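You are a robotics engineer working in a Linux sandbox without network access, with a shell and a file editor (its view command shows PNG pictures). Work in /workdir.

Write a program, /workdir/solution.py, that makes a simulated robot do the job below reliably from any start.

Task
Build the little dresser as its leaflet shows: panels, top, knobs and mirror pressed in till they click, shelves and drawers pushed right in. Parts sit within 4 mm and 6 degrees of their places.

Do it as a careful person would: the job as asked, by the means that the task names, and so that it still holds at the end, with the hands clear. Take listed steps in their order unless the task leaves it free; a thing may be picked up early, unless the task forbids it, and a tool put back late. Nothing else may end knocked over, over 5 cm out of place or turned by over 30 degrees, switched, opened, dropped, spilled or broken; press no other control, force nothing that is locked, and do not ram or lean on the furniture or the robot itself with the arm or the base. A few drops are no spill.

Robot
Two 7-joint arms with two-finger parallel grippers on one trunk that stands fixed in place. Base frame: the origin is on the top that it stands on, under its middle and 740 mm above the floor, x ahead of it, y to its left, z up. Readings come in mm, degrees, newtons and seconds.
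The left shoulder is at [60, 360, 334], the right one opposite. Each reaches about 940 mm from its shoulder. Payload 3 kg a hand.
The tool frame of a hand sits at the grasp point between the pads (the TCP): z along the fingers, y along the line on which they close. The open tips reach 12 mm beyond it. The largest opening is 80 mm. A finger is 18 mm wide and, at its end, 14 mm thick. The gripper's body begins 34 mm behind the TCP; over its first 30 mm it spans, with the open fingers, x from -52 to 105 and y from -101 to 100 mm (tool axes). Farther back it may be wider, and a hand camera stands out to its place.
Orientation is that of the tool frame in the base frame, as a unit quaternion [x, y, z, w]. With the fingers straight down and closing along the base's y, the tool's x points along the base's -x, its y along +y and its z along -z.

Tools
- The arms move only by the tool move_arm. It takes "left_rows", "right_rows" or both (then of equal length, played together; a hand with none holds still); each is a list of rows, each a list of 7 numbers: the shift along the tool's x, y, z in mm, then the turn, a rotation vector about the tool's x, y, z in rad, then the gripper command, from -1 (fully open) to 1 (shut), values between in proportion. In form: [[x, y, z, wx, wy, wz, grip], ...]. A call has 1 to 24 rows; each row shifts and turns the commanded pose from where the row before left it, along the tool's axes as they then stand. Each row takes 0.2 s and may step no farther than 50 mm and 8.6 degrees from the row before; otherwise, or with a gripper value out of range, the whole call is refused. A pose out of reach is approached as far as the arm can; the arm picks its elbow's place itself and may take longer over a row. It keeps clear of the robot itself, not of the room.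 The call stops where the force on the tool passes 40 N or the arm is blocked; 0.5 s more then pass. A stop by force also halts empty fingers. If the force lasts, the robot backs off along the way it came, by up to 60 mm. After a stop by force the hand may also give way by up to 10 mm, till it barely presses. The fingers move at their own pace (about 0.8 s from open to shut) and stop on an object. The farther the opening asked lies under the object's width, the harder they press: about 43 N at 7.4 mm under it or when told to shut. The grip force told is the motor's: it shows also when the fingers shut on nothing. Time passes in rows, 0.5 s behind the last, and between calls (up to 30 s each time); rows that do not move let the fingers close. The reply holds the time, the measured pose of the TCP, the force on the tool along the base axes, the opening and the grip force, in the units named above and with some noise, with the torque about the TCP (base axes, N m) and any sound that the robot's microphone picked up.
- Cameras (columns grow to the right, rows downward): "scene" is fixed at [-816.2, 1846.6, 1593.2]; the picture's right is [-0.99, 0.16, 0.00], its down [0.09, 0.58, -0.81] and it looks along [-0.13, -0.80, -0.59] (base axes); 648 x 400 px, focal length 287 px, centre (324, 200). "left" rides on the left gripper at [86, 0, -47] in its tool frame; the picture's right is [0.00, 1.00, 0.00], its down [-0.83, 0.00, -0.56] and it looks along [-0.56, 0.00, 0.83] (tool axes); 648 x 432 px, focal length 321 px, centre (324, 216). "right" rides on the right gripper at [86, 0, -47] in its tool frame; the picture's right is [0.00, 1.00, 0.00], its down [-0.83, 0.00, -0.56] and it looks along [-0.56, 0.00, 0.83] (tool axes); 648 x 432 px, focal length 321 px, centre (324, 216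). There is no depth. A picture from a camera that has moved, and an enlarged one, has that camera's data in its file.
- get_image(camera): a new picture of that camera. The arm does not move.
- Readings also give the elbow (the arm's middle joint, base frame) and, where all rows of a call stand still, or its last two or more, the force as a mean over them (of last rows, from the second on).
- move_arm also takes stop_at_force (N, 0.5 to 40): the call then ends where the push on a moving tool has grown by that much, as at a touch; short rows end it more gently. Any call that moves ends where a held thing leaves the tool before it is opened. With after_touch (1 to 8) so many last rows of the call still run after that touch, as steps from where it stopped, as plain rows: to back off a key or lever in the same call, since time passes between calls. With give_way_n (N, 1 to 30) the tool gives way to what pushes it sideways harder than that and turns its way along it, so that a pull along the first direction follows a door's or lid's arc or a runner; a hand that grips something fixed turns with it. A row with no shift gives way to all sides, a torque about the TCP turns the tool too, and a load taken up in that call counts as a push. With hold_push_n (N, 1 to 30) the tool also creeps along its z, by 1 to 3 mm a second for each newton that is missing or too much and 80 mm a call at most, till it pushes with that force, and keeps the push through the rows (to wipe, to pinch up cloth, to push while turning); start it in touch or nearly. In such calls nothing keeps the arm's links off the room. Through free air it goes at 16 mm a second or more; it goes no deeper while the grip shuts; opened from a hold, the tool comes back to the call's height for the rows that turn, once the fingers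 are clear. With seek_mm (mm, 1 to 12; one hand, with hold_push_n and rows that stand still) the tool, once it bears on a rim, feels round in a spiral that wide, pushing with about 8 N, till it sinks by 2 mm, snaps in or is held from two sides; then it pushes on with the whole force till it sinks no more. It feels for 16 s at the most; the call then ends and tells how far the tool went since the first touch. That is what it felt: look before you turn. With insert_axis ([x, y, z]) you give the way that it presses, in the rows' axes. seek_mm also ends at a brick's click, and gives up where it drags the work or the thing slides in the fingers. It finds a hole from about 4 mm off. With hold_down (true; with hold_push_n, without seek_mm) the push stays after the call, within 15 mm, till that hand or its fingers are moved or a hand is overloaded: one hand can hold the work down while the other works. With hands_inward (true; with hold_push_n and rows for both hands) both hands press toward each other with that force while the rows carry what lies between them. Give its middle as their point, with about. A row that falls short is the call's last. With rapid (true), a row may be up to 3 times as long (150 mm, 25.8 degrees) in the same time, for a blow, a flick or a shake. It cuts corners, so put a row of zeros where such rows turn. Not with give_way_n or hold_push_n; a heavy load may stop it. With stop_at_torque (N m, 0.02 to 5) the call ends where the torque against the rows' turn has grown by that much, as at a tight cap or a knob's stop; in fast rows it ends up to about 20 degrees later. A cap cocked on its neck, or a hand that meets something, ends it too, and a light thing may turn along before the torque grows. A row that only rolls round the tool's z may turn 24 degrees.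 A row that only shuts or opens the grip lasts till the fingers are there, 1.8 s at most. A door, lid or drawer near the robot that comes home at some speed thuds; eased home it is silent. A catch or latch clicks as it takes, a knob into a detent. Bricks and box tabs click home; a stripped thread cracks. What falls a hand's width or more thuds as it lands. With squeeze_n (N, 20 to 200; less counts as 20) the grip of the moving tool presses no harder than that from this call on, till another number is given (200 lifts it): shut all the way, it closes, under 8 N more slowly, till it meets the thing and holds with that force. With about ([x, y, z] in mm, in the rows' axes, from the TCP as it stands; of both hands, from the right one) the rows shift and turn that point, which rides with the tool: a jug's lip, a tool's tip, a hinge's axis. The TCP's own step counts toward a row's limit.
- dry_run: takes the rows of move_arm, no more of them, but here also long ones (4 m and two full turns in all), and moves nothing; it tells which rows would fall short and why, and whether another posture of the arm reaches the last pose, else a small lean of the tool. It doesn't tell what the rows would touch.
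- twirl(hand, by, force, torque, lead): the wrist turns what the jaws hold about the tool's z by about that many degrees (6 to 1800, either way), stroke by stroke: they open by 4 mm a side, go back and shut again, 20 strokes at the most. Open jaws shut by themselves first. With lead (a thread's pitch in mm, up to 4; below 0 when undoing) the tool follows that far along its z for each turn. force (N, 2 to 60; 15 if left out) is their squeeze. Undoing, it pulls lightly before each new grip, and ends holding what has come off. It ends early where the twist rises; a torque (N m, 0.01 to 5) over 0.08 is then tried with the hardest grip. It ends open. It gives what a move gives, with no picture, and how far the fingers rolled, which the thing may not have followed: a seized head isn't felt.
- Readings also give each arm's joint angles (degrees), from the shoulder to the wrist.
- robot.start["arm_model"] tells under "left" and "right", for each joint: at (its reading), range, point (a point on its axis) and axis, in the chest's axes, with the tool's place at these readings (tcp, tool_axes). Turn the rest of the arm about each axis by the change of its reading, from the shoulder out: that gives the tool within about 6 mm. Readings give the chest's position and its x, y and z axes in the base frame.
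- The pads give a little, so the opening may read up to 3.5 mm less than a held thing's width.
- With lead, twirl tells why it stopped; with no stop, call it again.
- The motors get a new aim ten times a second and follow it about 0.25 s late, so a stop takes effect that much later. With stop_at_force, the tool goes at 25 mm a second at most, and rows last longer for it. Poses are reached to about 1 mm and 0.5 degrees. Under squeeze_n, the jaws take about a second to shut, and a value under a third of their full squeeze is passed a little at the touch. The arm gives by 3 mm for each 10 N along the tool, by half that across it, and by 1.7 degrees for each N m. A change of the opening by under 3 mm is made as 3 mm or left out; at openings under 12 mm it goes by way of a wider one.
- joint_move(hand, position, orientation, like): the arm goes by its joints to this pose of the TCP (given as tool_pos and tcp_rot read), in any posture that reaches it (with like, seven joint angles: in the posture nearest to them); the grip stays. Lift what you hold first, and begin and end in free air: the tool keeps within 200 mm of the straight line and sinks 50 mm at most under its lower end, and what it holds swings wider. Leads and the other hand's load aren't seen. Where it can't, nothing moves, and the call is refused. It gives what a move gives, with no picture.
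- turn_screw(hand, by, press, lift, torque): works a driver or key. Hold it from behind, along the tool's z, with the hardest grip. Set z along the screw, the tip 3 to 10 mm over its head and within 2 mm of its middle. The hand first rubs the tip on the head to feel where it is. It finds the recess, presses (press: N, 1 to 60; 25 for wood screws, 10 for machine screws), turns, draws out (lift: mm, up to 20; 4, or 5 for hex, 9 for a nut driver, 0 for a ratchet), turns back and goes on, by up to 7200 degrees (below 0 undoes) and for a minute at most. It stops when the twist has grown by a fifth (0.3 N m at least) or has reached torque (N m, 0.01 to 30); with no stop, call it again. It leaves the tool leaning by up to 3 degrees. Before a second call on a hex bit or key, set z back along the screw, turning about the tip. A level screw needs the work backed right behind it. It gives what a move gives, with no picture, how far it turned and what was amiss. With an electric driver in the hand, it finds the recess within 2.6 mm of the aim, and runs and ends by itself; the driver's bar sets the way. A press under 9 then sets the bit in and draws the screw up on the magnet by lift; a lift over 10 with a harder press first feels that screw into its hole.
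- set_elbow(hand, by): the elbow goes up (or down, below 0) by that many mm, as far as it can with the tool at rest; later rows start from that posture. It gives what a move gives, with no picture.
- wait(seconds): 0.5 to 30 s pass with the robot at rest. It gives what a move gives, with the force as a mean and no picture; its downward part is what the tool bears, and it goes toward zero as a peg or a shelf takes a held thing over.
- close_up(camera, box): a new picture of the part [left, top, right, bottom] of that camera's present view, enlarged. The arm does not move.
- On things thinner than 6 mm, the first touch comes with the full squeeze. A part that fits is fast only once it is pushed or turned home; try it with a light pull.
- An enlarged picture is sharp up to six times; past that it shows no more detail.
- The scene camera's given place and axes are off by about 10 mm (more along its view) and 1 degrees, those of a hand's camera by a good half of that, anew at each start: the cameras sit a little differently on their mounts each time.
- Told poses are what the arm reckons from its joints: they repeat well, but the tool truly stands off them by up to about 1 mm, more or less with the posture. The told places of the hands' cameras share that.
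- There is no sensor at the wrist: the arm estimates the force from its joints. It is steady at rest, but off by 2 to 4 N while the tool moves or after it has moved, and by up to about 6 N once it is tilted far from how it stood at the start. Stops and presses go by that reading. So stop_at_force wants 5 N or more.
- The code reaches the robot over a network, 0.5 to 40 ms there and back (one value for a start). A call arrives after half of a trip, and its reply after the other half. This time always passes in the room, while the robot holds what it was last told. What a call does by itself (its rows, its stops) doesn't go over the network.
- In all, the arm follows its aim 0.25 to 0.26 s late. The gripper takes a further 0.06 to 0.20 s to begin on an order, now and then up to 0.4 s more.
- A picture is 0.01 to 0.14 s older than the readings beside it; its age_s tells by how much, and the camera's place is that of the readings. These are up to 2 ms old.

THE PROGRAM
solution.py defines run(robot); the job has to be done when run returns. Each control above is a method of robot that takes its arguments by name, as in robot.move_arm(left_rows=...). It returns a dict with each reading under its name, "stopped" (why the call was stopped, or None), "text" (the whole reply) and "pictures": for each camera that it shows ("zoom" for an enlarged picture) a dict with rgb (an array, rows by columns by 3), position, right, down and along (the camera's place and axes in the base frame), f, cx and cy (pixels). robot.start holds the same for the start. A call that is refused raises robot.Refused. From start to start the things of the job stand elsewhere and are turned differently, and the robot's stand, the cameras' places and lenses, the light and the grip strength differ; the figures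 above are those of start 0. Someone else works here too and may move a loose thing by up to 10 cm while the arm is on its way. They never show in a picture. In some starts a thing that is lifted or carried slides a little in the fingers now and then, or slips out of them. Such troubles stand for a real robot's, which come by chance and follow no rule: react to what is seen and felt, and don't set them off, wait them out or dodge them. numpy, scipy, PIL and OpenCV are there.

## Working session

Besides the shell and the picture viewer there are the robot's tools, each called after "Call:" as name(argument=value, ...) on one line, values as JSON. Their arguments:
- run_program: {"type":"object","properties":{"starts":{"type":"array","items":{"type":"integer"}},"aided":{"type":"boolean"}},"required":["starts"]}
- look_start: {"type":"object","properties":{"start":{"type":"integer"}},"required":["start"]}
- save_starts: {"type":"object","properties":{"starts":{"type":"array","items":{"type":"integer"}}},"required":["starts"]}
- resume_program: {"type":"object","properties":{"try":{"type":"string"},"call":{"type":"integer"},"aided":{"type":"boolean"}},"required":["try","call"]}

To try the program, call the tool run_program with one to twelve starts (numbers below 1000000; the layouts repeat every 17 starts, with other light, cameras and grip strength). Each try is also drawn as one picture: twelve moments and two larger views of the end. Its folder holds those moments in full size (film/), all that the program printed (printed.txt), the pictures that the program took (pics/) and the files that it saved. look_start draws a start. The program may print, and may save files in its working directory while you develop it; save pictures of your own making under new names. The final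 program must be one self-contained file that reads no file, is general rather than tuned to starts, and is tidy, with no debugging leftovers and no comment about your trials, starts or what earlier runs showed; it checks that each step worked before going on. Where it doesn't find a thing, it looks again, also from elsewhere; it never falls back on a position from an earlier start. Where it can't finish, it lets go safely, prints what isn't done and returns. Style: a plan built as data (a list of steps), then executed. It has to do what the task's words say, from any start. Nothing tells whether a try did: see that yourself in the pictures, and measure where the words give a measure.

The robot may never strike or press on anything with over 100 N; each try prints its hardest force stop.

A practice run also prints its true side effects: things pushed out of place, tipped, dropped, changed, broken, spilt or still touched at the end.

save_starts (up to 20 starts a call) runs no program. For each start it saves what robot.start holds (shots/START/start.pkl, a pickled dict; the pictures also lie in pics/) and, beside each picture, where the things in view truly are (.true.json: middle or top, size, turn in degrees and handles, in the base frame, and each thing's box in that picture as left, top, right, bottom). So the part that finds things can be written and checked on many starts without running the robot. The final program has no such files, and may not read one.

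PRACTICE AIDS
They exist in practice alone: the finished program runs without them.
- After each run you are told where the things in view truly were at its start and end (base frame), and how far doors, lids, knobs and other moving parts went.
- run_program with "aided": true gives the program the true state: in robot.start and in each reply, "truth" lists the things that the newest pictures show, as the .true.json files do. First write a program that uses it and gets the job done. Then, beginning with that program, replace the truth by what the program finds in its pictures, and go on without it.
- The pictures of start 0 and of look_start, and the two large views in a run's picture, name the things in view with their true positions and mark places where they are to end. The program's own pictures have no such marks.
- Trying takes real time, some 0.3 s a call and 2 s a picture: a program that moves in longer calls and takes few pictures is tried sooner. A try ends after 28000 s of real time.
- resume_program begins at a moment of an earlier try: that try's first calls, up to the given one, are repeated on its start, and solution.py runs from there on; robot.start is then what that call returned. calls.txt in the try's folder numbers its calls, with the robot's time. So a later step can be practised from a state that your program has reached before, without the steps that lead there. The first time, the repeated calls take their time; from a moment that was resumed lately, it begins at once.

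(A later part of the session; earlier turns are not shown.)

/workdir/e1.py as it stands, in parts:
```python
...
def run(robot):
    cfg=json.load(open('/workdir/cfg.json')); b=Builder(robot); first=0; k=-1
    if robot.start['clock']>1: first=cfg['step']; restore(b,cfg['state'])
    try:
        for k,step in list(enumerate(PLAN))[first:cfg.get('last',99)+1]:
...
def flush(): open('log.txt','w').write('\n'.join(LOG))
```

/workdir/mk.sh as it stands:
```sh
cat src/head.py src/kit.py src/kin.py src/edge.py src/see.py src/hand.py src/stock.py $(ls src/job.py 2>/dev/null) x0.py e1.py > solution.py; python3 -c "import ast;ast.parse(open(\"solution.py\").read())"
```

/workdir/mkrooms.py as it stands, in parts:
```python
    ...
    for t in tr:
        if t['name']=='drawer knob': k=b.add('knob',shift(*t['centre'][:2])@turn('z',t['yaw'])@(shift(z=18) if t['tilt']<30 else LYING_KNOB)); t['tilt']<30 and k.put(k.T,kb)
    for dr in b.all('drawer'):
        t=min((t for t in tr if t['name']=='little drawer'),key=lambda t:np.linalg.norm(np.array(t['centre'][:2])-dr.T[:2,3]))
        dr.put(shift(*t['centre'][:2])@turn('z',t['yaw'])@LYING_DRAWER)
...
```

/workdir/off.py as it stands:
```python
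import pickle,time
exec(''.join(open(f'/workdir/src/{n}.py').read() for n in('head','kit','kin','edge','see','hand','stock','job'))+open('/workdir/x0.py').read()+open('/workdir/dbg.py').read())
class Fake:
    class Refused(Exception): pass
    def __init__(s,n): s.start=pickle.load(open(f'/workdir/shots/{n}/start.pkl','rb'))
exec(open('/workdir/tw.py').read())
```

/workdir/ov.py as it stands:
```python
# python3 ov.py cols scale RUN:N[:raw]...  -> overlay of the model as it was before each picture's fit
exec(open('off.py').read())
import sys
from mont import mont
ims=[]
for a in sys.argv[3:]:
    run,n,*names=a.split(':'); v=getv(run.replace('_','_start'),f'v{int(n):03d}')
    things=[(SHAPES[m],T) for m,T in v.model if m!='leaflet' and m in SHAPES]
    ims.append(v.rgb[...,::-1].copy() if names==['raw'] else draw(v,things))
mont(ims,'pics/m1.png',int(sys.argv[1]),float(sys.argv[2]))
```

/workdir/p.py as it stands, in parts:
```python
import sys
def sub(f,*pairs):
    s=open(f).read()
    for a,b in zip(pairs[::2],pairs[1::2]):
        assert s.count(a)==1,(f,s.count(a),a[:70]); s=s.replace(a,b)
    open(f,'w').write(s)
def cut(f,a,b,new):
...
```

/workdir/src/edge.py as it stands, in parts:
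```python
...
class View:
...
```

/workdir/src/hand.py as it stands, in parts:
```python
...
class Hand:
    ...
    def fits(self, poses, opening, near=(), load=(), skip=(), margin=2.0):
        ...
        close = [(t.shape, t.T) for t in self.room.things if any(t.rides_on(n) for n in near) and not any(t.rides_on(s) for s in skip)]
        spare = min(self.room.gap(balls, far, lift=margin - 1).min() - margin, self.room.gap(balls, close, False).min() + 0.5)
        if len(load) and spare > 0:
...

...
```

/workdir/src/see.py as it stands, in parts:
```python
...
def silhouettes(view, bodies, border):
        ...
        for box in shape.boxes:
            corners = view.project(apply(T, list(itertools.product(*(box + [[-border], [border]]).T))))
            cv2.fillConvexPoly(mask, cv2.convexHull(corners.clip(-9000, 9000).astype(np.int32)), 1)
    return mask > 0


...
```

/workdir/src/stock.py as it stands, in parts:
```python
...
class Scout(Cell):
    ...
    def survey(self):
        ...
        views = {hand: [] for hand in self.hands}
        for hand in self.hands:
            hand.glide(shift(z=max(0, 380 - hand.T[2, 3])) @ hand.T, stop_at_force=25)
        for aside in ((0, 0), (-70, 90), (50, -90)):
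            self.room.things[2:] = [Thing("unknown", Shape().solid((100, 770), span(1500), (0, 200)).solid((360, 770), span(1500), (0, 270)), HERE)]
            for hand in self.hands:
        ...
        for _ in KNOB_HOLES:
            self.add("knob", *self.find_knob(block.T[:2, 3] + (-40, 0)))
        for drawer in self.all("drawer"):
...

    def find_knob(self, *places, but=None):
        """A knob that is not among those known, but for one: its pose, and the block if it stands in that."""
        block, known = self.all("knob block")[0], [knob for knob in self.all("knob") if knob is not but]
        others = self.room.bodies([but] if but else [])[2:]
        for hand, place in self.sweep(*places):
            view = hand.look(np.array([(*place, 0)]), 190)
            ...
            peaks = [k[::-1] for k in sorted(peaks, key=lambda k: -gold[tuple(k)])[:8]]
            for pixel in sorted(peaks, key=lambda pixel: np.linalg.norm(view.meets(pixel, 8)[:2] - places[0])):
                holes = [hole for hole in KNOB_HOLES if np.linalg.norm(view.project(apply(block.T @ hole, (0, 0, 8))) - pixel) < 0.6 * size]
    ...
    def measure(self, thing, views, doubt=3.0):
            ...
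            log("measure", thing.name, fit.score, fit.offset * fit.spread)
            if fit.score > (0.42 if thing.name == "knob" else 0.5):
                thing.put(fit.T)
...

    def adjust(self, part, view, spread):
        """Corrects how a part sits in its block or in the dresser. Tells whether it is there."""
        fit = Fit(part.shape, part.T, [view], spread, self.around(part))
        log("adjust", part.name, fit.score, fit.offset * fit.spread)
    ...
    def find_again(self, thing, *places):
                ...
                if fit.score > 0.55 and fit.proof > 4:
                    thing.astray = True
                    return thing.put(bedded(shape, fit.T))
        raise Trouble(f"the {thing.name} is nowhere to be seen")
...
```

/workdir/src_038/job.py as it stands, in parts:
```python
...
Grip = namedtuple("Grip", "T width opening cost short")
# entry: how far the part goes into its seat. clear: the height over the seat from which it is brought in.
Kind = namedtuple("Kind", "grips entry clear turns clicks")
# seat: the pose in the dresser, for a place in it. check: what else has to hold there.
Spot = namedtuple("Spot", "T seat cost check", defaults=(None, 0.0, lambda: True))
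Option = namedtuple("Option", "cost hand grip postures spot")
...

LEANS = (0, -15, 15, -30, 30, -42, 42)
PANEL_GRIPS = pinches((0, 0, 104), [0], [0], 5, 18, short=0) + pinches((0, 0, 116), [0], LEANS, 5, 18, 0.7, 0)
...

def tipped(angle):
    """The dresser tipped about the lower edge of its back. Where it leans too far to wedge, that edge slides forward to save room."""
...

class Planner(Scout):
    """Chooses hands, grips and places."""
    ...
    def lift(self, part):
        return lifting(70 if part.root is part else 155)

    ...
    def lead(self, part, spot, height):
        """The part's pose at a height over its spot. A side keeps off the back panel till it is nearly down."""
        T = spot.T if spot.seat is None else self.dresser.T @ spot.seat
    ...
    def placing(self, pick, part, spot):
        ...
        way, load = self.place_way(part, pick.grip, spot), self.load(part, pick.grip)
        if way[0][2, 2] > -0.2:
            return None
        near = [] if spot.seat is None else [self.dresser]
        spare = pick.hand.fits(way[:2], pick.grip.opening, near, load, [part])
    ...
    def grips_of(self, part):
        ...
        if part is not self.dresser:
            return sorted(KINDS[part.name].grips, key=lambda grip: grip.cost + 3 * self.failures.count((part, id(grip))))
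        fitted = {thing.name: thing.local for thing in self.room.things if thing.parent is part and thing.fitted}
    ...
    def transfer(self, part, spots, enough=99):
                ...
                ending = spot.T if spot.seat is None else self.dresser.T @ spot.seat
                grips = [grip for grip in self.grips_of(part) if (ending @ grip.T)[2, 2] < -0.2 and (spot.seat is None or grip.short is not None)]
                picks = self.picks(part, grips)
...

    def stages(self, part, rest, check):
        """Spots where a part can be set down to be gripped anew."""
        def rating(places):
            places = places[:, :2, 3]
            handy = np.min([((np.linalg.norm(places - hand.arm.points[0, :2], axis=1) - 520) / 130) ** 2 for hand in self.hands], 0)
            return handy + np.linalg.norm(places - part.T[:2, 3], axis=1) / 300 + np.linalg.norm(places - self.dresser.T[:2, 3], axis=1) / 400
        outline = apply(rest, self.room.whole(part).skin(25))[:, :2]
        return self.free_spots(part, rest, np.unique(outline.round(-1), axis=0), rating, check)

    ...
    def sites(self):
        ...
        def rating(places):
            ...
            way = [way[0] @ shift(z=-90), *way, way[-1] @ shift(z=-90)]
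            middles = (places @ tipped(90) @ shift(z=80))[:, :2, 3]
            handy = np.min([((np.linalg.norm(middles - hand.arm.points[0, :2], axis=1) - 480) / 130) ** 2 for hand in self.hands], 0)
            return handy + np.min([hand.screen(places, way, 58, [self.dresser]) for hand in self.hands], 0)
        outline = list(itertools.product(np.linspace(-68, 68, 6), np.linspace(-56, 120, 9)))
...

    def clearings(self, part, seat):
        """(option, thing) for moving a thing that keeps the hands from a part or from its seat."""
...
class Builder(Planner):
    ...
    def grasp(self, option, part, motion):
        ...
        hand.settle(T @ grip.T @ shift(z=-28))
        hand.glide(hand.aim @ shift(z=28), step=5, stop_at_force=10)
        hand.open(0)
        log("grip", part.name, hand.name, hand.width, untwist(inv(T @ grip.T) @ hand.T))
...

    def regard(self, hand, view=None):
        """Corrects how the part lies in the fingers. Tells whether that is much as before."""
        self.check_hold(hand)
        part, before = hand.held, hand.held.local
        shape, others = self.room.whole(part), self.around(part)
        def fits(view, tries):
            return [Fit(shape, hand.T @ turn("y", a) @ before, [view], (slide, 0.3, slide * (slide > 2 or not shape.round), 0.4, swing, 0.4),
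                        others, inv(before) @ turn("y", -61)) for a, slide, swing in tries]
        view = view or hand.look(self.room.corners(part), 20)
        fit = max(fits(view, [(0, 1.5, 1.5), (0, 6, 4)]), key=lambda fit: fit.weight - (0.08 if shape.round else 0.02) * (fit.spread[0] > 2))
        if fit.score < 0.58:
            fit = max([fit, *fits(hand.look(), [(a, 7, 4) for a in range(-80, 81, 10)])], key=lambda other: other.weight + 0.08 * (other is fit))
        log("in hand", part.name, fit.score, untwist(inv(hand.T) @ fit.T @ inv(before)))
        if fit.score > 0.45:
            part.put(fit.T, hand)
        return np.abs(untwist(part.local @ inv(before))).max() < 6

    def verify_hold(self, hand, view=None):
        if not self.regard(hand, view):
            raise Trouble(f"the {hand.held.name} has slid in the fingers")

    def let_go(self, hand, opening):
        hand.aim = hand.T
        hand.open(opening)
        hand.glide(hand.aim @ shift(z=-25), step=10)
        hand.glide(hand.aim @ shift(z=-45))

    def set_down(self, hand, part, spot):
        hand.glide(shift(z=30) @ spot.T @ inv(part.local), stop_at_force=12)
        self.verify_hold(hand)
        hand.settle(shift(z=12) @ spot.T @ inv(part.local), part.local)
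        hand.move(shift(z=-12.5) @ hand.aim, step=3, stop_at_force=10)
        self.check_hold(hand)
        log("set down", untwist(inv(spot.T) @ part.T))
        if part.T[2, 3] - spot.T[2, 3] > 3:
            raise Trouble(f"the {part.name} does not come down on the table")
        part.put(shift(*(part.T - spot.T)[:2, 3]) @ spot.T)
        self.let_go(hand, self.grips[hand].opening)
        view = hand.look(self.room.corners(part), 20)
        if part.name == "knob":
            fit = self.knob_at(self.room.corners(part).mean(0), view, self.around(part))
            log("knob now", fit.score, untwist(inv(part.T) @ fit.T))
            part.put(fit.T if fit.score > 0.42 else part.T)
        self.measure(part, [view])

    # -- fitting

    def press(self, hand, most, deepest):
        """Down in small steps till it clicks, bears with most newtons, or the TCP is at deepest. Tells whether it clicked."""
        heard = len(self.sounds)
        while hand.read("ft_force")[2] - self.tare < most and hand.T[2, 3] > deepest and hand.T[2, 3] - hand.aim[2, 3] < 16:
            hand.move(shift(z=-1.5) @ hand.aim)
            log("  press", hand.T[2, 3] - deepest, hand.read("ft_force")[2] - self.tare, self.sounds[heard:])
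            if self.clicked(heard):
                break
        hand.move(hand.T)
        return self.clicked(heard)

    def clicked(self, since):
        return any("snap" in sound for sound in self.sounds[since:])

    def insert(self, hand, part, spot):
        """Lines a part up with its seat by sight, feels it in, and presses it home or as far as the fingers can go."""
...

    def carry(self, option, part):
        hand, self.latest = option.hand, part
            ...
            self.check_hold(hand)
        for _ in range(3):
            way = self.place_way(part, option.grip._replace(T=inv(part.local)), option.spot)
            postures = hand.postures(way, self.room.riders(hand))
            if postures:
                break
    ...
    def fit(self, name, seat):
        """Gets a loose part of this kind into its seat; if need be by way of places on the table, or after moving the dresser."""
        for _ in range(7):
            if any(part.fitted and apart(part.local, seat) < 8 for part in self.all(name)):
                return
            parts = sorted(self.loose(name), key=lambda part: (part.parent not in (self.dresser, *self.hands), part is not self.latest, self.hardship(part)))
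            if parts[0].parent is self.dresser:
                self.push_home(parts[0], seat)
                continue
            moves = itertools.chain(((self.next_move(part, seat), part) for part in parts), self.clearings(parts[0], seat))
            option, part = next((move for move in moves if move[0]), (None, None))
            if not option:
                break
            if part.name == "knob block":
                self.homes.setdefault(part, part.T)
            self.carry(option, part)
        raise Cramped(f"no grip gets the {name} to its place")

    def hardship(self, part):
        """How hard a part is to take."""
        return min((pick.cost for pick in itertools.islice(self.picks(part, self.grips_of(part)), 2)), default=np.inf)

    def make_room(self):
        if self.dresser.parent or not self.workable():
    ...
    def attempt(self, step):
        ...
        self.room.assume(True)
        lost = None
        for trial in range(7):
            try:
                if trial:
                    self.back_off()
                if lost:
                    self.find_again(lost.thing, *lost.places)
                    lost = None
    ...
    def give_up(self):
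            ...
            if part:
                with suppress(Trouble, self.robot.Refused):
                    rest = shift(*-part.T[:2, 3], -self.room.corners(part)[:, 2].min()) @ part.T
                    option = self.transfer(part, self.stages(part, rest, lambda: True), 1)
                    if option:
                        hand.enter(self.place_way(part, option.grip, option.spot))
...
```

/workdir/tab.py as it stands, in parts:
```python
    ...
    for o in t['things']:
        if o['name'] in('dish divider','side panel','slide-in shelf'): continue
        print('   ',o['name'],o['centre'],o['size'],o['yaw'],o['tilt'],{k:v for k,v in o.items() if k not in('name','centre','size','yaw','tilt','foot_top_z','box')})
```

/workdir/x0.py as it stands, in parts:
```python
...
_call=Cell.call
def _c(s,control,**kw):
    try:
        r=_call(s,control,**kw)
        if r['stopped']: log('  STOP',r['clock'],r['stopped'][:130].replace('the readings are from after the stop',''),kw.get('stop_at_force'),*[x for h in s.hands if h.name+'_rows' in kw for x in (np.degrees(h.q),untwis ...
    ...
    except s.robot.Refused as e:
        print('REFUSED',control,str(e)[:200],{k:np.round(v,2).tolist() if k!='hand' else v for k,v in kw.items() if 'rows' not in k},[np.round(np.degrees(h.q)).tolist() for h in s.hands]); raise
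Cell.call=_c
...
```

```bash
cd /workdir && cat > t1.py <<'E'
from p import *
sub('src/see.py','''            corners = view.project(apply(T, list(itertools.product(*(box + [[-border], [border]]).T))))
            cv2.fillConvexPoly(mask, cv2.convexHull(corners.clip(-9000, 9000).astype(np.int32)), 1)''','''            corners = apply(T, list(itertools.product(*(box + [[-border], [border]]).T)))
            if apply(inv(view.T), corners)[:, 2].max() > 20:
                cv2.fillConvexPoly(mask, cv2.convexHull(view.project(corners).clip(-9000, 9000).astype(np.int32)), 1)''')
sub('src/stock.py','(0.42 if thing.name == "knob" else 0.5)','(0.42 if "knob" in thing.name else 0.5)',
'''    def find_knob(self, *places, but=None):
        """A knob that is not among those known, but for one: its pose, and the block if it stands in that."""
        block, known = self.all("knob block")[0], [knob for knob in self.all("knob") if knob is not but]
        others = self.room.bodies([but] if but else [])[2:]
        for hand, place in self.sweep(*places):''','''    def find_knob(self, block):
        """A knob that is not yet known, in or near its block: its pose, and the block if it stands in that."""
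        known, others = self.all("knob"), self.room.bodies()[2:]
        for hand, place in self.sweep(block.T[:2, 3] + (-40, 0)):''',
'np.linalg.norm(view.meets(pixel, 8)[:2] - places[0])','np.linalg.norm(view.meets(pixel, 8) - block.T[:3, 3])',
'self.find_knob(block.T[:2, 3] + (-40, 0))','self.find_knob(block)')
sub('src/job.py','''# entry: how far the part goes into its seat. clear: the height over the seat from which it is brought in.
Kind = namedtuple("Kind", "grips entry clear turns clicks")''','''# spare: more grips, for a part that has been dropped. entry: how far it goes into its seat. clear: from how high it is brought in.
Kind = namedtuple("Kind", "grips spare entry clear turns clicks")''')
cut('src/job.py','LEANS = (0','def tipped','''def edge_grips(at, width, opening, short):
    """Across the edges of a plate that lies on either face, at a point of its middle plane."""
    return [Grip(shift(*at) @ turn("z", side) @ turn("x", 90 - lean) @ shift(z=10.3 + lean / 8) @ DOWN @ turn("z", flip), width, opening, 5 - lean / 10, short)
            for side in (0, 180) for lean in (0, 12, 24) for flip in (90, 270)]


def face_grips(places, thickness, short):
    """By the faces of a plate that leans somewhere: places are x, z and the leans from there, for one of its halves."""
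    return [grip for x, z, leans in places for sign in (-1, 1)
            for grip in pinches((sign * x, 0, z), [0], np.multiply(sign, leans), thickness, thickness + 15, 3, short)]


def spare_panel_grips(half, head):
    places = [(half - 14, 112, (0, 35, 60)), (half - 8, 105, (75, 100)), (half - 8, 62, (60, 90, 120)), (half - 8, 21, (90, 120)), (12, -9, (150, 180))]
    return edge_grips((0, 0, 132.5), 2 * head, 2 * head + 12, 2.5) + face_grips(places, 5, 2.5)


def spare_drawer_grips():
    """By an end of the front, whichever way up the drawer lies; by a side wall, where it stands on its front."""
    ends = [(67.5, 7, (45,)), (67.5, 18.5, (45,)), (64.5, 18.5, (0,)), (67.5, 30, (-45,)), (67.5, 18.5, (-45,))]
    grips = [Grip(shift(sign * x, y, -2.5) @ turn("z", -sign * (90 + lean)) @ turn("x", -90) @ DOWN @ turn("z", flip), 5, 16, 6, 30)
             for x, y, leans in ends for lean in leans for sign in (-1, 1) for flip in (0, 180)]
    return grips + [grip for x in (-50, 50) for grip in pinches((x, 28, -55), [90], [135], 3, 18)]


LEANS = (0, -15, 15, -30, 30, -42, 42)
PANEL_GRIPS = pinches((0, 0, 104), [0], [0], 5, 18, short=0) + pinches((0, 0, 116), [0], LEANS, 5, 18, 0.7, 0)
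SHELF_GRIPS = [grip for x, z in ((0, 76), (0, 82), (-30, 82), (30, 82)) for grip in pinches((x, 0, z), [0], LEANS, 4, 16, abs(x) / 15 + z / 8 - 9.5, 0)]
MIRROR_GRIPS = [grip for x, z in ((0, 62), (0, 72), (-16, 67), (16, 67))
                for grip in pinches((x, 0, z), [0], LEANS + (-55, 55), 6, 18, abs(x) / 4 + z / 14 - 4.4, 0)]
SPARE_SHELF_GRIPS = face_grips([(46, 78, (30, 50, 70)), (50, 60, (50, 75))], 4, 45)
SPARE_MIRROR_GRIPS = edge_grips((0, 0, 70), 74, 80, 2.5) + face_grips([(22, 52, (60, 85, 110)), (18, 32, (110, 140)), (0, 2, (170,))], 6, 2.5)
BLOCK_GRIPS = [grip for y in (0, -25, 25, -50, 50) for grip in pinches((0, y, 17), [90], LEANS[:3], 40, 50, abs(y) / 25)]
TIP_GRIPS = [Grip(shift(0, 23, 169) @ turn("x", lean) @ DOWN @ turn("z", -90), 46, 58, 0, None) for lean in (48, 40)]
KINDS = {"back": Kind(PANEL_GRIPS, spare_panel_grips(61.5, 20), 9, 70, (0, 180), True),
         "side": Kind(PANEL_GRIPS, spare_panel_grips(44, 16), 9, 150, (0, 180), True),
         "top": Kind(top_grips(), [], 8, 95, (0,), True),
         "shelf": Kind(SHELF_GRIPS, SPARE_SHELF_GRIPS, 88, 150, (0, 180), False),
         "drawer": Kind(drawer_grips(), spare_drawer_grips(), 84, 150, (0,), False),
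         "knob": Kind(knob_grips(), [], 8, 70, range(0, 360, 30), True),
         "mirror": Kind(MIRROR_GRIPS, SPARE_MIRROR_GRIPS, 12, 80, (0, 180), True),
         "knob block": Kind(BLOCK_GRIPS, [], 0, 0, (), False)}


''')
sub('src/job.py','return lifting(70 if part.root is part else 155)','return lifting(70 if part.root is part and not (part.astray and part.shape.half[1] < 7) else 155)',
'''        if way[0][2, 2] > -0.2:
            return None
        near =''','''        if not handy(way[0], spot):
            return None
        near =''',
'''            return sorted(KINDS[part.name].grips, key''','''            return sorted(KINDS[part.name].grips + KINDS[part.name].spare * part.astray, key''',
'''if (ending @ grip.T)[2, 2] < -0.2 and (spot''','''if handy(ending @ grip.T, spot) and (spot''',
'''class Planner(Scout):''','''def handy(T, spot):
    """Whether a hand may come to a spot pointing so: down to the table, or at least level to a seat."""
    return T[2, 2] < (-0.2 if spot.seat is None else 0.05)


class Planner(Scout):''',
'''    def stages(self, part, rest, check):
        """Spots where a part can be set down to be gripped anew."""
        def rating(places):
            places = places[:, :2, 3]
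            handy = np.min([((np.linalg.norm(places - hand.arm.points[0, :2], axis=1) - 520) / 130) ** 2 for hand in self.hands], 0)
            return handy + np.linalg.norm(places - part.T[:2, 3], axis=1) / 300 + np.linalg.norm(places - self.dresser.T[:2, 3], axis=1) / 400
        outline = apply(rest, self.room.whole(part).skin(25))[:, :2]
''','''    def remoteness(self, places, best):
        """How awkward places are for the arms: far from the best distance to either base, or close to one."""
        distances = np.array([np.linalg.norm(places - hand.arm.points[0, :2], axis=1) for hand in self.hands])
        return (((distances - best) / 130) ** 2).min(0) + (300 - distances.min(0)).clip(0) / 30

    def stages(self, part, rest, check, tumbles=False):
        """Spots where a part can be set down to be gripped anew; with room to fall over if it tumbles."""
        def rating(places):
            places = places[:, :2, 3]
            return self.remoteness(places, 520) + np.linalg.norm(places - part.T[:2, 3], axis=1) / 300 \\
                + np.linalg.norm(places - self.dresser.T[:2, 3], axis=1) / 400
        outline = apply(rest, self.room.whole(part).skin(25))[:, :2]
        if tumbles:
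            outline = outline.mean(0) + (part.shape.half.max() + 15) * np.mgrid[-1:1:7j, -1:1:7j].reshape(2, -1).T
''',
'''            middles = (places @ tipped(90) @ shift(z=80))[:, :2, 3]
            handy = np.min([((np.linalg.norm(middles - hand.arm.points[0, :2], axis=1) - 480) / 130) ** 2 for hand in self.hands], 0)
            return handy + np.min''','''            middles = (places @ tipped(90) @ shift(z=80))[:, :2, 3]
            return self.remoteness(middles, 480) + np.min''',
'''    def clearings(self, part, seat):''','''    def unloading(self, part):
        """The option of leaving a part on the table anyhow, to be taken anew from where it then lies. A plate is made to fall flat."""
        flat = part.shape.half[1] < 7 and part.name != "knob"
        for pick in itertools.islice(self.picks(part, self.grips_of(part)), 6):
            for tilt in (35, 20) if flat else (0, 20):
                rest = turn("x", tilt) @ DOWN @ inv(pick.grip.T)
                corners = apply(rest, part.shape.boxes.reshape(-1, 3))
                for spot in itertools.islice(self.stages(part, shift(*-corners.mean(0)[:2], -corners[:, 2].min()) @ rest, lambda: True, True), 15):
                    option = self.placing(pick, part, spot._replace(tumbles=True))
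                    if option:
                        return option

    def is_seated(self, part, seat):
        """Whether a part sticks in a seat, home or not."""
        offs = [untwist(inv(self.dresser.T @ spot.seat) @ part.T) for spot in self.seats(part.name, seat)]
        return any((np.abs(off) < (3, 3, KINDS[part.name].entry - 3, 7, 7, 16)).all() for off in offs)

    def clearings(self, part, seat):''',
'''# seat: the pose in the dresser, for a place in it. check: what else has to hold there.
Spot = namedtuple("Spot", "T seat cost check", defaults=(None, 0.0, lambda: True))''','''# seat: the pose in the dresser, for a place in it. check: what else has to hold there. tumbles: the part will not stay as it is put.
Spot = namedtuple("Spot", "T seat cost check tumbles", defaults=(None, 0.0, lambda: True, False))''',
'''        hand.glide(hand.aim @ shift(z=28), step=5, stop_at_force=10)
        hand.open(0)''','''        if not hand.move(hand.aim @ shift(z=28), step=5, stop_at_force=10):
            if apart(hand.T, T @ grip.T) > 2.5:
                raise Trouble(f"something keeps the fingers from the {part.name}")
            hand.move(hand.aim @ shift(z=-0.5))
        hand.open(0)''')
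cut('src/job.py','    def regard(','    def verify_hold','''    def regard(self, hand, view=None):
        """Corrects how the part lies in the fingers. Tells whether that is much as before.

        The mirror shows nothing of that edge-on; a knob that cannot be made out is no longer fit to be seated from this grip."""
        self.check_hold(hand)
        part, before, grip = hand.held, hand.held.local, self.grips[hand]
        if part.name == "mirror" and grip.width < 10 or part.name == "knob" and grip.short is None:
            return True
        shape, others = self.room.whole(part), self.around(part)

        def fits(view, tries):
            return [Fit(shape, hand.T @ turn("y", a) @ before, [view], (slide, 0.3, slide * (slide > 2 or not shape.round), 0.4, swing, 0.4),
                        others, inv(before) @ turn("y", -61)) for a, slide, swing in tries]
        view = view or hand.look(self.room.corners(part), 20)
        fit = max(fits(view, [(0, 1.5, 1.5), (0, 6, 4)]), key=lambda fit: fit.weight - (0.08 if shape.round else 0.02) * (fit.spread[0] > 2))
        if fit.score < 0.58 and not shape.round:
            fit = max([fit, *fits(hand.look(), [(a, 7, 4) for a in range(-80, 81, 10)])], key=lambda other: other.weight + 0.08 * (other is fit))
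        log("in hand", part.name, fit.score, untwist(inv(hand.T) @ fit.T @ inv(before)))
        if shape.round and fit.score < 0.52:
            self.grips[hand] = grip._replace(short=None)
            return False
        if fit.score > 0.45:
            part.put(fit.T, hand)
        return np.abs(untwist(part.local @ inv(before))).max() < 6

''')
cut('src/job.py','    def set_down(','    def clicked','''    def set_down(self, hand, part, spot):
        hand.glide(shift(z=30) @ spot.T @ inv(part.local), stop_at_force=12)
        self.verify_hold(hand)
        hand.settle(shift(z=12) @ spot.T @ inv(part.local), part.local)
        hand.move(shift(z=-12.5) @ hand.aim, step=3, stop_at_force=10)
        self.check_hold(hand)
        log("set down", untwist(inv(spot.T) @ part.T))
        if part.T[2, 3] - spot.T[2, 3] > (12 if spot.tumbles or part.name == "knob" else 3):
            raise Trouble(f"the {part.name} does not come down on the table")
        part.put(shift(*(part.T - spot.T)[:2, 3]) @ spot.T)
        self.let_go(hand, 45 if spot.tumbles else self.grips[hand].opening)
        if spot.tumbles:
            raise Missing(part)
        view = hand.look(self.room.corners(part), 20)
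        if part.name == "knob":
            fit = self.knob_at(self.room.corners(part).mean(0), view, self.around(part))
            log("knob now", fit.score, untwist(inv(part.T) @ fit.T))
            if fit.score < 0.55:
                raise Missing(part)
            part.put(fit.T)
        self.measure(part, [view])

    # -- fitting

    def press(self, hand, most, deepest):
        """Down in small steps till it clicks, bears with most newtons, or the TCP is at deepest."""
        heard = len(self.sounds)
        while hand.read("ft_force")[2] - min(self.tare, 2) < most and hand.T[2, 3] > deepest and hand.T[2, 3] - hand.aim[2, 3] < 16:
            if not hand.move(shift(z=-1.5) @ hand.aim) or self.clicked(heard):
                break
            log("  press", hand.T[2, 3] - deepest, hand.read("ft_force")[2] - self.tare)
        hand.move(hand.T)

''')
cut('src/job.py','    def insert(','    def carry(','''    def look_from_aside(self, hand, part, spot):
        """Has the other hand see how a held part stands to its seat. Tells whether it could."""
        seat, other = self.lead(part, spot, 0), hand.other
        points = np.vstack([self.room.corners(part), self.room.corners(self.dresser)])
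        facing = np.degrees(np.arctan2(seat[1, 1], seat[0, 1]))
        bearings = sorted(facing + np.array([25, -25, 155, 205, 55, -55, 125, 235]), key=lambda a: turn("z", a)[:3, 0] @ hand.T[:3, 2])[::-1]
        if other.held or not other.watch((part.T + seat)[:3, 3] / 2 + (0, 0, 20), bearings):
            return False
        view = other.look(points)
        with hand.keeping_still():
            other.park()
        self.measure(self.dresser, [view])
        pivot, before = inv(part.local), part.T
        fits = [Fit(part.shape, part.T, [view], (slide, 1, slide, 0.4, swing, 0.4), self.around(part), pivot) for slide, swing in ((1.5, 1), (5, 5), (5, 15))]
        fit = max(fits, key=lambda fit: fit.proof)
        log("aside", fit.score, untwist(inv(before) @ fit.T))
        if fit.score > 0.5:
            part.put(fit.T, hand)
        if np.abs(untwist(inv(before) @ part.T)[3:]).max() > 8:
            raise Trouble(f"the {part.name} has swung in the fingers")
        return fit.score > 0.5

    def line_up(self, hand, part, spot, views, aside):
        """Brings a part right over its seat by sight: with the views so far and one more, or by the other hand's camera."""
        kind, tool = KINDS[part.name], lambda height: self.lead(part, spot, height) @ inv(part.local)
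        hand.glide(tool(kind.entry + 22))
        if not (aside and self.look_from_aside(hand, part, spot)):
            near = hand.look(np.vstack([self.room.corners(part), apply(self.lead(part, spot, 0), part.shape.boxes.reshape(-1, 3))]), 25)
            self.verify_hold(hand, near)
            if hand.T[2, 2] < -0.45:
                self.measure(self.dresser, views + [near], 1.5)
        hand.glide(tool(kind.entry + 14), step=10)
        hand.move(tool(max(kind.entry + 3.1, 12.1 * (part.name == "side"))), step=4, stop_at_force=10)
        hand.glide(tool(kind.entry + 2.5), step=3)
        hand.settle(tool(kind.entry + 2.5), part.local @ shift(z=-min(kind.entry, 12) * (part.name != "shelf") - 77 * (part.name == "drawer")))

    def feel_in(self, hand, part, spot, seek):
        """Lowers a part into its seat, and presses it home or as far as the fingers can go. Tells whether it went."""
        kind, short, heard = KINDS[part.name], self.grips[hand].short, len(self.sounds)
        height = lambda: (part.T - self.lead(part, spot, 0))[2, 3]
        descend = lambda to, step, force: hand.move(shift(z=to - height()) @ hand.aim, step=step, stop_at_force=force)
        self.tare = hand.read("ft_force")[2]
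        free = descend(max(kind.entry - 6, short), 2, 8)
        log("entered", free, height(), hand.read("ft_force"))
        if height() > kind.entry - 3 and seek and not self.clicked(heard):
            hand.move(hand.aim, hand.aim, hold_push_n=10, seek_mm=4, insert_axis=(-hand.aim[2, :3]).tolist())
            hand.aim = hand.T
            log("seek", height(), self.reading["stopped"])
        if height() < kind.entry - 3:
            for force in (8, 16):
                if height() > short + 4 and descend(short + 3, 5, force):
                    break
            if short:
                descend(short, 2, 10)
            elif height() < 5 and not self.clicked(heard):
                self.press(hand, 31 if kind.clicks else 9, hand.T[2, 3] - height() - 6)
        self.check_hold(hand)
        log("in", height(), self.sounds[heard:])
        part.fitted = self.clicked(heard) if kind.clicks else not short and height() < 4
        if part.fitted or short and height() < min(short + 4, kind.entry - 3):
            part.put(self.lead(part, spot, 0 if part.fitted else max(height(), 0)), self.dresser)
        return part.parent is self.dresser

    def insert(self, hand, part, spot):
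        """Puts a held part into its seat and lets go."""
        sees, views = hand.T[2, 2] < -0.45, []
        if sees:
            views.append(hand.look(self.room.corners(self.dresser)))
            self.measure(self.dresser, views)
        self.verify_hold(hand)
        for attempt in range(4):
            self.line_up(hand, part, spot, [] if attempt else views, not sees or attempt >= (1 if part.name == "mirror" else 2))
            if self.feel_in(hand, part, spot, attempt or part.name == "knob"):
                return self.let_go(hand, self.grips[hand].opening)
            hand.glide(shift(z=(self.lead(part, spot, KINDS[part.name].entry + 10) - part.T)[2, 3]) @ hand.T, step=5)
        self.grips[hand] = self.grips[hand]._replace(short=None) if part.name == "knob" else self.grips[hand]
        raise Trouble(f"the {part.name} does not go in")

    def push_home(self, part, seat):
        """Presses a part that is in its seat with the closed fingertips."""
        kind, option, dresser = KINDS[part.name], self.push_option(part), self.dresser
        hand, way = option.hand, self.pick_way(part, option.grip, lambda T: [])
        hand.open(0)
        hand.enter(way, option.postures)
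        view = hand.look(self.room.corners(dresser))
        self.measure(dresser, [view])
        proud = (part.T - dresser.T @ seat)[2, 3]
        starts = [shift(z=height - proud) @ part.T for height in np.arange(proud, 0, -10)]
        if not self.adjust(part, view, (1, 1, 1 if kind.clicks else 5, 0.5, 0.5, 0.5), starts) or not self.is_seated(part, seat):
            part.put(part.T)
            raise Missing(part)
        home = shift(z=(dresser.T @ seat - part.T)[2, 3]) @ part.T
        tool = home @ option.grip.T @ shift(z=2)
        hand.glide(shift(z=20) @ part.T @ option.grip.T)
        self.tare, heard = hand.read("ft_force")[2], len(self.sounds)
        hand.move(tool, step=3, stop_at_force=8)
        if not self.clicked(heard) and (hand.T - tool)[2, 3] < 6:
            self.press(hand, 31 if kind.clicks else 7, tool[2, 3] - 5)
        elif not kind.clicks:
            hand.move(tool, step=3, stop_at_force=12)
        above = (hand.T - tool)[2, 3]
        log("pushed", above, self.sounds[heard:])
        part.fitted = self.clicked(heard) or abs(above) < (0.8 if kind.clicks else 2)
        hand.glide(way[0])
        if not part.fitted:
            raise Trouble(f"the {part.name} is not home")
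        part.put(home, dresser)
        self.adjust(part, hand.look(self.room.corners(part)), (1, 1, 0, 0.3, 0.3, 0.5))

''')
sub('src/stock.py','''    def adjust(self, part, view, spread):
        """Corrects how a part sits in its block or in the dresser. Tells whether it is there."""
        fit = Fit(part.shape, part.T, [view], spread, self.around(part))''','''    def adjust(self, part, view, spread, starts=()):
        """Corrects how a part sits in its block or in the dresser, as it was or as one of starts has it. Tells whether it is there."""
        fit = max((Fit(part.shape, T, [view], spread, self.around(part)) for T in starts or [part.T]), key=lambda fit: fit.weight)''')
cut('src/job.py','        for _ in range(3):\n            way = self.place_way','        self.check_hold(hand)\n        if option.spot','''        way = self.place_way(part, option.grip._replace(T=inv(part.local)), option.spot)
        hand.enter(way, hand.postures(way, self.room.riders(hand)))
''')
cut('src/job.py','        for _ in range(7):\n            if any(part.fitted','    def hardship','''        for _ in range(7):
            if any(part.fitted and apart(part.local, seat) < 8 for part in self.all(name)):
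                return
            parts = [part for part in self.loose(name) if part.parent in self.hands]
            seated = [part for part in self.loose(name) if not parts and self.is_seated(part, seat)]
            if seated:
                seated[0].put(seated[0].T, self.dresser)
                self.push_home(seated[0], seat)
                continue
            parts = parts or sorted(self.loose(name), key=lambda part: (part is not self.latest, self.hardship(part)))
            moves = itertools.chain(((self.next_move(part, seat), part) for part in parts), self.clearings(parts[0], seat),
                                    ((self.unloading(part), part) for part in parts if not self.room.tall and (part.astray or part.parent in self.hands)))
            option, part = next((move for move in moves if move[0]), (None, None))
            if not option:
                break
            if part.name == "knob block":
                self.homes.setdefault(part, part.T)
            self.carry(option, part)
        raise Cramped(f"no grip gets the {name} to its place")

''')
sub('src/job.py','''        lost = None
        for trial in range(7):''','''        lost = None
        for hand in self.hands:
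            hand.barred.clear()
        for trial in range(12):''',
'''        for hand in self.hands:
            hand.park()
''','''        for hand in self.hands:
            if not hand.park():
                raise Unreachable(f"the {hand.name} arm does not get clear")
''',
'''                with suppress(Trouble, self.robot.Refused):
                    rest = shift(*-part.T[:2, 3], -self.room.corners(part)[:, 2].min()) @ part.T
                    option = self.transfer(part, self.stages(part, rest, lambda: True), 1)
''','''                with suppress(Trouble, self.robot.Refused):
                    option = self.unloading(part)
''',
'''            self.back_off()
            self.stand_clear()''','''            self.back_off()
        with suppress(Trouble, self.robot.Refused):
            self.stand_clear()''')
sub('src/stock.py','''                    thing.astray = True
                    return thing.put(bedded(shape, fit.T))''','''                    upended = thing.name == "shelf" and fit.T[2, 2] < 0
                    thing.astray = True
                    return thing.put(bedded(shape, fit.T @ shift(z=88) @ DOWN if upended else fit.T))''')
sub('x0.py',"print('REFUSED',control,str(e)[:200],","log('  REFUSED',control,str(e)[:60],")
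E
python3 t1.py && sh mk.sh && cat > t2.py <<'E'
exec(open('off.py').read())
for n in('back','mirror','drawer'):
    for g in KINDS[n].spare[:12 if n!='drawer' else 20:1 if n=='drawer' else 2]: print(n,g.T[:3,3],'z',g.T[:3,2],'y',g.T[:3,1],'x',g.T[:3,0]) if n!='drawer' or g.T[0,3]>0 else 0
E
python3 t2.py
```

```text
back [  0.  -10.3 132.5] z [ 0.  1. -0.] y [ 1. -0.  0.] x [-0.  0.  1.]
back [  0.   -11.54 134.95] z [ 0.    0.98 -0.21] y [ 1. -0.  0.] x [-0.    0.21  0.98]
back [  0.   -12.15 137.91] z [ 0.    0.91 -0.41] y [ 1. -0.  0.] x [-0.    0.41  0.91]
back [  0.   10.3 132.5] z [-0. -1. -0.] y [-1.  0.  0.] x [ 0. -0.  1.]
back [  0.    11.54 134.95] z [-0.   -0.98 -0.21] y [-1.  0.  0.] x [ 0.   -0.21  0.98]
back [  0.    12.15 137.91] z [-0.   -0.91 -0.41] y [-1.  0.  0.] x [ 0.   -0.41  0.91]
mirror [  0.  -10.3  70. ] z [ 0.  1. -0.] y [ 1. -0.  0.] x [-0.  0.  1.]
mirror [  0.   -11.54  72.45] z [ 0.    0.98 -0.21] y [ 1. -0.  0.] x [-0.    0.21  0.98]
mirror [  0.   -12.15  75.41] z [ 0.    0.91 -0.41] y [ 1. -0.  0.] x [-0.    0.41  0.91]
mirror [ 0.  10.3 70. ] z [-0. -1. -0.] y [-1.  0.  0.] x [ 0. -0.  1.]
mirror [ 0.   11.54 72.45] z [-0.   -0.98 -0.21] y [-1.  0.  0.] x [ 0.   -0.21  0.98]
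mirror [ 0.   12.15 75.41] z [-0.   -0.91 -0.41] y [-1.  0.  0.] x [ 0.   -0.41  0.91]
drawer [67.5  7.  -2.5] z [-0.71  0.71 -0.  ] y [ 0. -0. -1.] x [ 0.71  0.71 -0.  ]
drawer [67.5  7.  -2.5] z [-0.71  0.71 -0.  ] y [-0.  0.  1.] x [-0.71 -0.71 -0.  ]
drawer [67.5 18.5 -2.5] z [-0.71  0.71 -0.  ] y [ 0. -0. -1.] x [ 0.71  0.71 -0.  ]
drawer [67.5 18.5 -2.5] z [-0.71  0.71 -0.  ] y [-0.  0.  1.] x [-0.71 -0.71 -0.  ]
drawer [64.5 18.5 -2.5] z [-1. -0. -0.] y [ 0.  0. -1.] x [-0.  1. -0.]
drawer [64.5 18.5 -2.5] z [-1. -0. -0.] y [-0. -0.  1.] x [ 0. -1. -0.]
drawer [67.5 30.  -2.5] z [-0.71 -0.71 -0.  ] y [ 0.  0. -1.] x [-0.71  0.71 -0.  ]
drawer [67.5 30.  -2.5] z [-0.71 -0.71 -0.  ] y [-0. -0.  1.] x [ 0.71 -0.71 -0.  ]
drawer [67.5 18.5 -2.5] z [-0.71 -0.71 -0.  ] y [ 0.  0. -1.] x [-0.71  0.71 -0.  ]
drawer [67.5 18.5 -2.5] z [-0.71 -0.71 -0.  ] y [-0. -0.  1.] x [ 0.71 -0.71 -0.  ]
```

```bash
cd /workdir && cat > t1.py <<'E'
from p import *
cut('src/job.py','def edge_grips','def face_grips','''def edge_grips(z, half, width, opening):
    """Across the edges of a plate that lies on either face, with the fingertips just off the table."""
    return [grip for a in (90, -90) for grip in pinches((0, 0, 12.8 - half), [90], [0], width, opening, 2, 2.5, turn("x", a) @ shift(z=-z))]


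''')
sub('src/job.py','def spare_panel_grips(half, head):','def spare_panel_grips(half, thick, head):','edge_grips((0, 0, 132.5), 2 * head, 2 * head + 12, 2.5)','edge_grips(132.7, thick / 2, head, head + 12)',
'edge_grips((0, 0, 70), 74, 80, 2.5)','edge_grips(70, 3, 74, 80)','spare_panel_grips(61.5, 20)','spare_panel_grips(61.5, 5, 40)','spare_panel_grips(44, 16)','spare_panel_grips(44, 12, 32)')
cut('src/job.py','    ends = [(67.5','    return grips + [grip for x in (-50','''    ends = [(67.5, 7, 45), (67.5, 18.5, 45), (64.5, 18.5, 0), (67.5, 30, -45), (67.5, 18.5, -45)]
    grips = [Grip(shift(sign * x, y, -2.5) @ turn("z", -sign * (90 + lean)) @ turn("x", -90) @ DOWN @ turn("z", flip), 5, 16, 6, 30)
             for x, y, lean in ends for sign in (-1, 1) for flip in (0, 180)]
''')
sub('src/hand.py','far, lift=margin - 1).min() - margin','far, lift=margin + 1).min() - margin')
sub('x0.py','''def _c(s,control,**kw):
    try:
''','''DROP={}; COUNT={}; DRNG=[np.random.default_rng(0)]
def inject(s,control,kw):
    for h in s.hands:
        p=h.held
        if not p: COUNT.pop(h,None); continue
        if not DROP.get(p.name) or not (h.name+'_rows' in kw or kw.get('hand')==h.name): continue
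        COUNT[h]=COUNT.get(h,DRNG[0].integers(1,5))-1
        if COUNT[h]>0: continue
        DROP[p.name]-=1; key=h.name+'_rows'
        if key in kw and len(kw[key])>2: _call(s,control,**{**kw,key:kw[key][:DRNG[0].integers(2,len(kw[key])+1)]})
        g=1-min(80,h.width+14)/40; log('INJECT',p.name,untwist(p.T))
        _call(s,'move_arm',**{key:[[0]*6+[g]]*5}); r=_call(s,'move_arm',**{key:[[0]*6+[1]]*5}); s.reading=r=dict(r,stopped='injected'); return r
def _c(s,control,**kw):
    try:
        r=inject(s,control,kw)
        if r: return r
''')
sub('e1.py',"first=0; k=-1\n","first=0; k=-1\n    DROP.update(cfg.get('drop',{})); DRNG[0]=np.random.default_rng(int(abs(robot.start['left_tool_pos'][0])*10)+cfg.get('seed',0))\n")
E
python3 t1.py && cat > exp.py <<'E'
rng=DRNG[0]; cases=[]
names=list(rng.permutation(['back','side','side','shelf','shelf','mirror','drawer','drawer','knob','knob']))
for name in names:
    try:
        b.room.assume(False)
        part=next(p for p in b.all(name) if not p.astray); part.astray=True
        opt=next(iter(b.picks(part,[g for g in b.grips_of(part) if g.cost<2.5])),None)
        if not opt: log('no pick',name); continue
        h=opt.hand; b.grasp(opt,part,b.lift(part)); h.glide(*b.lift(part)(h.aim))
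        mode=rng.uniform()
        if mode>0.25:
            for _ in range(10):
                T=shift(rng.uniform(230,450),np.clip(h.T[1,3]+rng.uniform(-300,300),-300,600),rng.uniform(230,330))@turn('z',rng.uniform(0,360))@turn('x',rng.normal()*15)@turn('y',rng.normal()*20)@DOWN
                if h.fits([T,T],0,load=b.room.riders(h),margin=10)>0 and h.postures([T],b.room.riders(h)): h.enter([T]); break
        h.open(min(80,h.width+14)); b.call('wait',seconds=1); part.put(part.T); h.open(0); n0=NPIC[0]; t=time.process_time(); was=part.T
        try: b.back_off(); b.find_again(part); ok=True
        except Trouble as e: log('TROUBLE',e); ok=False
        tr=b.call('wait',seconds=0.5).get('truth'); pic=robot.get_image(camera='scene'); tr=pic.get('truth') or tr
        key={'back':'back panel','side':'side panel','shelf':'shelf','mirror':'mirror','drawer':'little drawer','knob':'drawer knob'}[name]; c=apply(part.T,part.shape.middle)
        near=min([x for x in tr if key in x['name']],key=lambda x:np.linalg.norm(np.array(x['centre'])-c),default=None)
        log('CASE',name,ok,n0+1,NPIC[0],c,np.degrees(np.arccos(np.clip(part.T[2,:3],-1,1))),near and (np.array(near['centre'])-c),near and near['tilt'],'cpu',time.process_time()-t); flush()
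        cases.append(dict(name=name,ok=ok,pics=(n0+1,NPIC[0]),T=part.T,was=was,index=b.room.things.index(part),truth=tr)); dump(b,f'state{100+len(cases)}.pkl'); pickle.dump(cases,open('cases.pkl','wb'))
        if not ok: part.put(shift(0,0,-500))
    except Trouble as e: log('TROUBLE',e); b.back_off()
    except Exception: print(traceback.format_exc()[-700:]); break
E
echo '{"last":0}' > cfg.json; sh mk.sh
```

```text
(no output)
```

Call:
run_program(starts=[1,2], aided=true)

```text
start 1: the program ran to its end; ended at 192 s after 144 calls; force stops 0; side effects: none; picture: runs/039_start1/film.png
truly, at the start (base frame, mm): dresser plinth middle [408.0, 26.0, 9.0], turned -28.0 degrees; slide-in shelf middle [530.0, 276.0, 49.0], turned -13.0 degrees; slide-in shelf middle [520.0, 236.0, 49.0], turned -13.0 degrees; little drawer middle [420.0, -149.0, 19.0], turned 171.0 degrees; little drawer middle [216.0, -212.0, 19.0], turned 163.0 degrees; back panel middle [559.0, 395.0, 80.0], turned -13.0 degrees; side panel middle [549.0, 355.0, 80.0], turned -103.0 degrees; side panel middle [539.0, 316.0, 80.0], turned -103.0 degrees; dresser top middle [362.0, 309.0, 14.0], turned 87.0 degrees; drawer knob middle [523.0, -260.0, 8.0], turned 110.0 degrees; round mirror middle [511.0, 196.0, 57.0], turned -13.0 degrees; dresser leaflet middle [644.0, -65.0, 133.0], turned -90.0 degrees; panel block middle [535.0, 296.0, 10.0], turned -103.0 degrees; white corner tray middle [469.0, -440.0, 15.0], turned -90.0 degrees; dish divider middle [265.0, 495.0, 35.0], turned -180.0 degrees; dish divider middle [265.0, 535.0, 35.0], turned -180.0 degrees
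truly, at the end (base frame, mm): dresser plinth middle [408.0, 26.0, 9.0], turned -28.0 degrees; slide-in shelf middle [530.0, 276.0, 49.0], turned -13.0 degrees; slide-in shelf middle [520.0, 236.0, 49.0], turned -13.0 degrees; little drawer middle [226.0, -45.0, 19.0], turned 151.0 degrees; little drawer middle [420.0, -149.0, 19.0], turned 171.0 degrees; little drawer middle [216.0, -212.0, 19.0], turned 163.0 degrees; back panel middle [558.0, 395.0, 80.0], turned -13.0 degrees; side panel middle [352.0, 533.0, 32.0], turned -178.0 degrees; side panel middle [539.0, 316.0, 80.0], turned -103.0 degrees; dresser top middle [362.0, 309.0, 14.0], turned 87.0 degrees; drawer knob middle [377.0, -242.0, 20.0], turned -89.0 degrees; drawer knob middle [426.0, -241.0, 20.0], turned -89.0 degrees; drawer knob middle [523.0, -260.0, 8.0], turned 110.0 degrees; round mirror middle [511.0, 196.0, 57.0], turned -13.0 degrees; dresser leaflet middle [644.0, -65.0, 133.0], turned -90.0 degrees; knob block middle [426.0, -241.0, 9.0], turned -89.0 degrees
Traceback (most recent call last):
  File "<string>", line 18, in <module>
NameError: name 'robot' is not defined

start 2: the program ran to its end; ended at 442 s after 333 calls; force stops 0; side effects: none; picture: runs/039_start2/film.png
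truly, at the start (base frame, mm): dresser plinth middle [301.0, 79.0, 9.0], turned 1.0 degrees; slide-in shelf middle [512.0, 288.0, 49.0], turned 19.0 degrees; slide-in shelf middle [526.0, 250.0, 49.0], turned 19.0 degrees; little drawer middle [430.0, -75.0, 19.0], turned 177.0 degrees; little drawer middle [237.0, -247.0, 19.0], turned 170.0 degrees; back panel middle [471.0, 404.0, 80.0], turned 19.0 degrees; side panel middle [485.0, 366.0, 80.0], turned -71.0 degrees; side panel middle [499.0, 327.0, 80.0], turned -71.0 degrees; dresser top middle [302.0, 274.0, 14.0], turned 79.0 degrees; round mirror middle [539.0, 211.0, 57.0], turned 19.0 degrees; dresser leaflet middle [620.0, -88.0, 133.0], turned -91.0 degrees; panel block middle [505.0, 308.0, 10.0], turned -71.0 degrees; dish divider middle [265.0, 495.0, 35.0], turned -180.0 degrees; knob block middle [422.0, -205.0, 9.0], turned -83.0 degrees; dish divider middle [265.0, 535.0, 35.0], turned -180.0 degrees; dish divider middle [265.0, 575.0, 35.0], turned -180.0 degrees
truly, at the end (base frame, mm): dresser plinth middle [301.0, 79.0, 9.0], turned 1.0 degrees; slide-in shelf middle [512.0, 288.0, 49.0], turned 19.0 degrees; slide-in shelf middle [526.0, 250.0, 49.0], turned 19.0 degrees; little drawer middle [430.0, -75.0, 19.0], turned 177.0 degrees; back panel middle [471.0, 404.0, 80.0], turned 19.0 degrees; side panel middle [485.0, 366.0, 80.0], turned -71.0 degrees; side panel middle [499.0, 327.0, 80.0], turned -71.0 degrees; dresser top middle [302.0, 274.0, 14.0], turned 79.0 degrees; round mirror middle [406.0, 308.0, 24.0], turned 108.0 degrees
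Traceback (most recent call last):
  File "<string>", line 18, in <module>
NameError: name 'robot' is not defined
```

```bash
cd /workdir && sed -i "s/pic=robot.get_image/pic=b.robot.get_image/" exp.py && for n in 1 2; do sed -n '/^done 0/,$p' runs/039_start$n/log.txt | grep -v "^  pic" | cut -c1-170; echo; done
```

```text
done 0 True clock 130.90 cpu 15.39
measure panel block 0.84 [1.0 -0.4 0.1 0.0 0.0 0.1]
adjust side 0.85 [-0.1 -0.1 -0.1 -0.0 0.1 0.0]
grip side left 4.60 [0.5 0.1 -0.0 0.3 -0.0 0.2]
  TEXT 159.80 ['heard: thud']
again side 3 0.77 170.15 [349.9 593.4 31.3 87.0 -27.7 31.1]

done 0 True clock 109.60 cpu 16.21
measure panel block 0.80 [-0.3 0.6 -0.5 -0.0 0.0 0.1]
adjust mirror 0.68 [-0.0 0.0 0.0 0.0 -0.0 -0.0]
grip mirror left 5.60 [-0.0 0.4 0.1 -0.1 -0.1 0.2]
  TEXT 141.20 ['heard: thud']
again mirror 3 0.20 -88.85 [313.8 324.2 48.3 65.6 9.1 -23.8]
again mirror 3 0.15 -111.56 [320.3 40.0 30.5 5.7 132.8 118.8]
again mirror 3 0.36 -23.71 [463.7 313.9 35.3 79.8 -83.8 -52.7]
  REFUSED joint_move it found no way there; nothing moved {'hand': 'left', 'position': [241.3, 359.97, 799.29], 'orientation': [-0.23, 0.94, -0.06, 0.24], 'like': [0.0, -
again mirror 3 0.20 -90.41 [394.1 -67.7 42.8 72.2 65.0 59.7]
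again mirror 3 0.19 -96.45 [291.5 236.7 59.3 9.1 105.2 130.5]
again mirror 3 0.23 -53.67 [95.4 500.1 17.3 -13.9 -14.7 -7.8]
again mirror 3 0.28 -41.45 [275.8 516.0 97.7 -98.1 18.4 14.9]
again mirror 3 0.28 -32.09 [466.7 327.7 80.0 40.4 -125.7 -118.0]
again mirror 3 0.19 -91.22 [283.4 264.3 53.7 -76.0 48.9 -45.9]
  REFUSED joint_move it found no way there; nothing moved {'hand': 'left', 'position': [-0.23, 220.49, 616.44], 'orientation': [0.83, 0.56, 0.05, -0.02], 'like': [73.93, 
again mirror 3 0.07 -128.80 [96.1 329.1 75.4 -69.6 -29.4 45.7]
again mirror 3 0.16 -70.06 [300.5 -105.6 28.3 43.1 -94.3 -82.8]
again mirror 3 0.26 -68.97 [58.7 2.0 66.7 66.5 -61.5 -74.0]
TROUBLE the mirror is nowhere to be seen
```

```bash
cd /workdir && grep -A7 "thud" runs/039_start2/log.txt | grep pic; n=$(grep -A1 thud runs/039_start2/log.txt | tail -1 | awk '{print $2}'); python3 ov.py 3 0.62 039_2:$n:raw 039_2:$((n+1)):raw 039_2:$((n+2)):raw 039_2:$((n+4)):raw 039_2:$((n+7)):raw 039_2:$((n+8)):raw
```

```text
  pic 27
  pic 28
  pic 29
  pic 30
  pic 31
  pic 32
```

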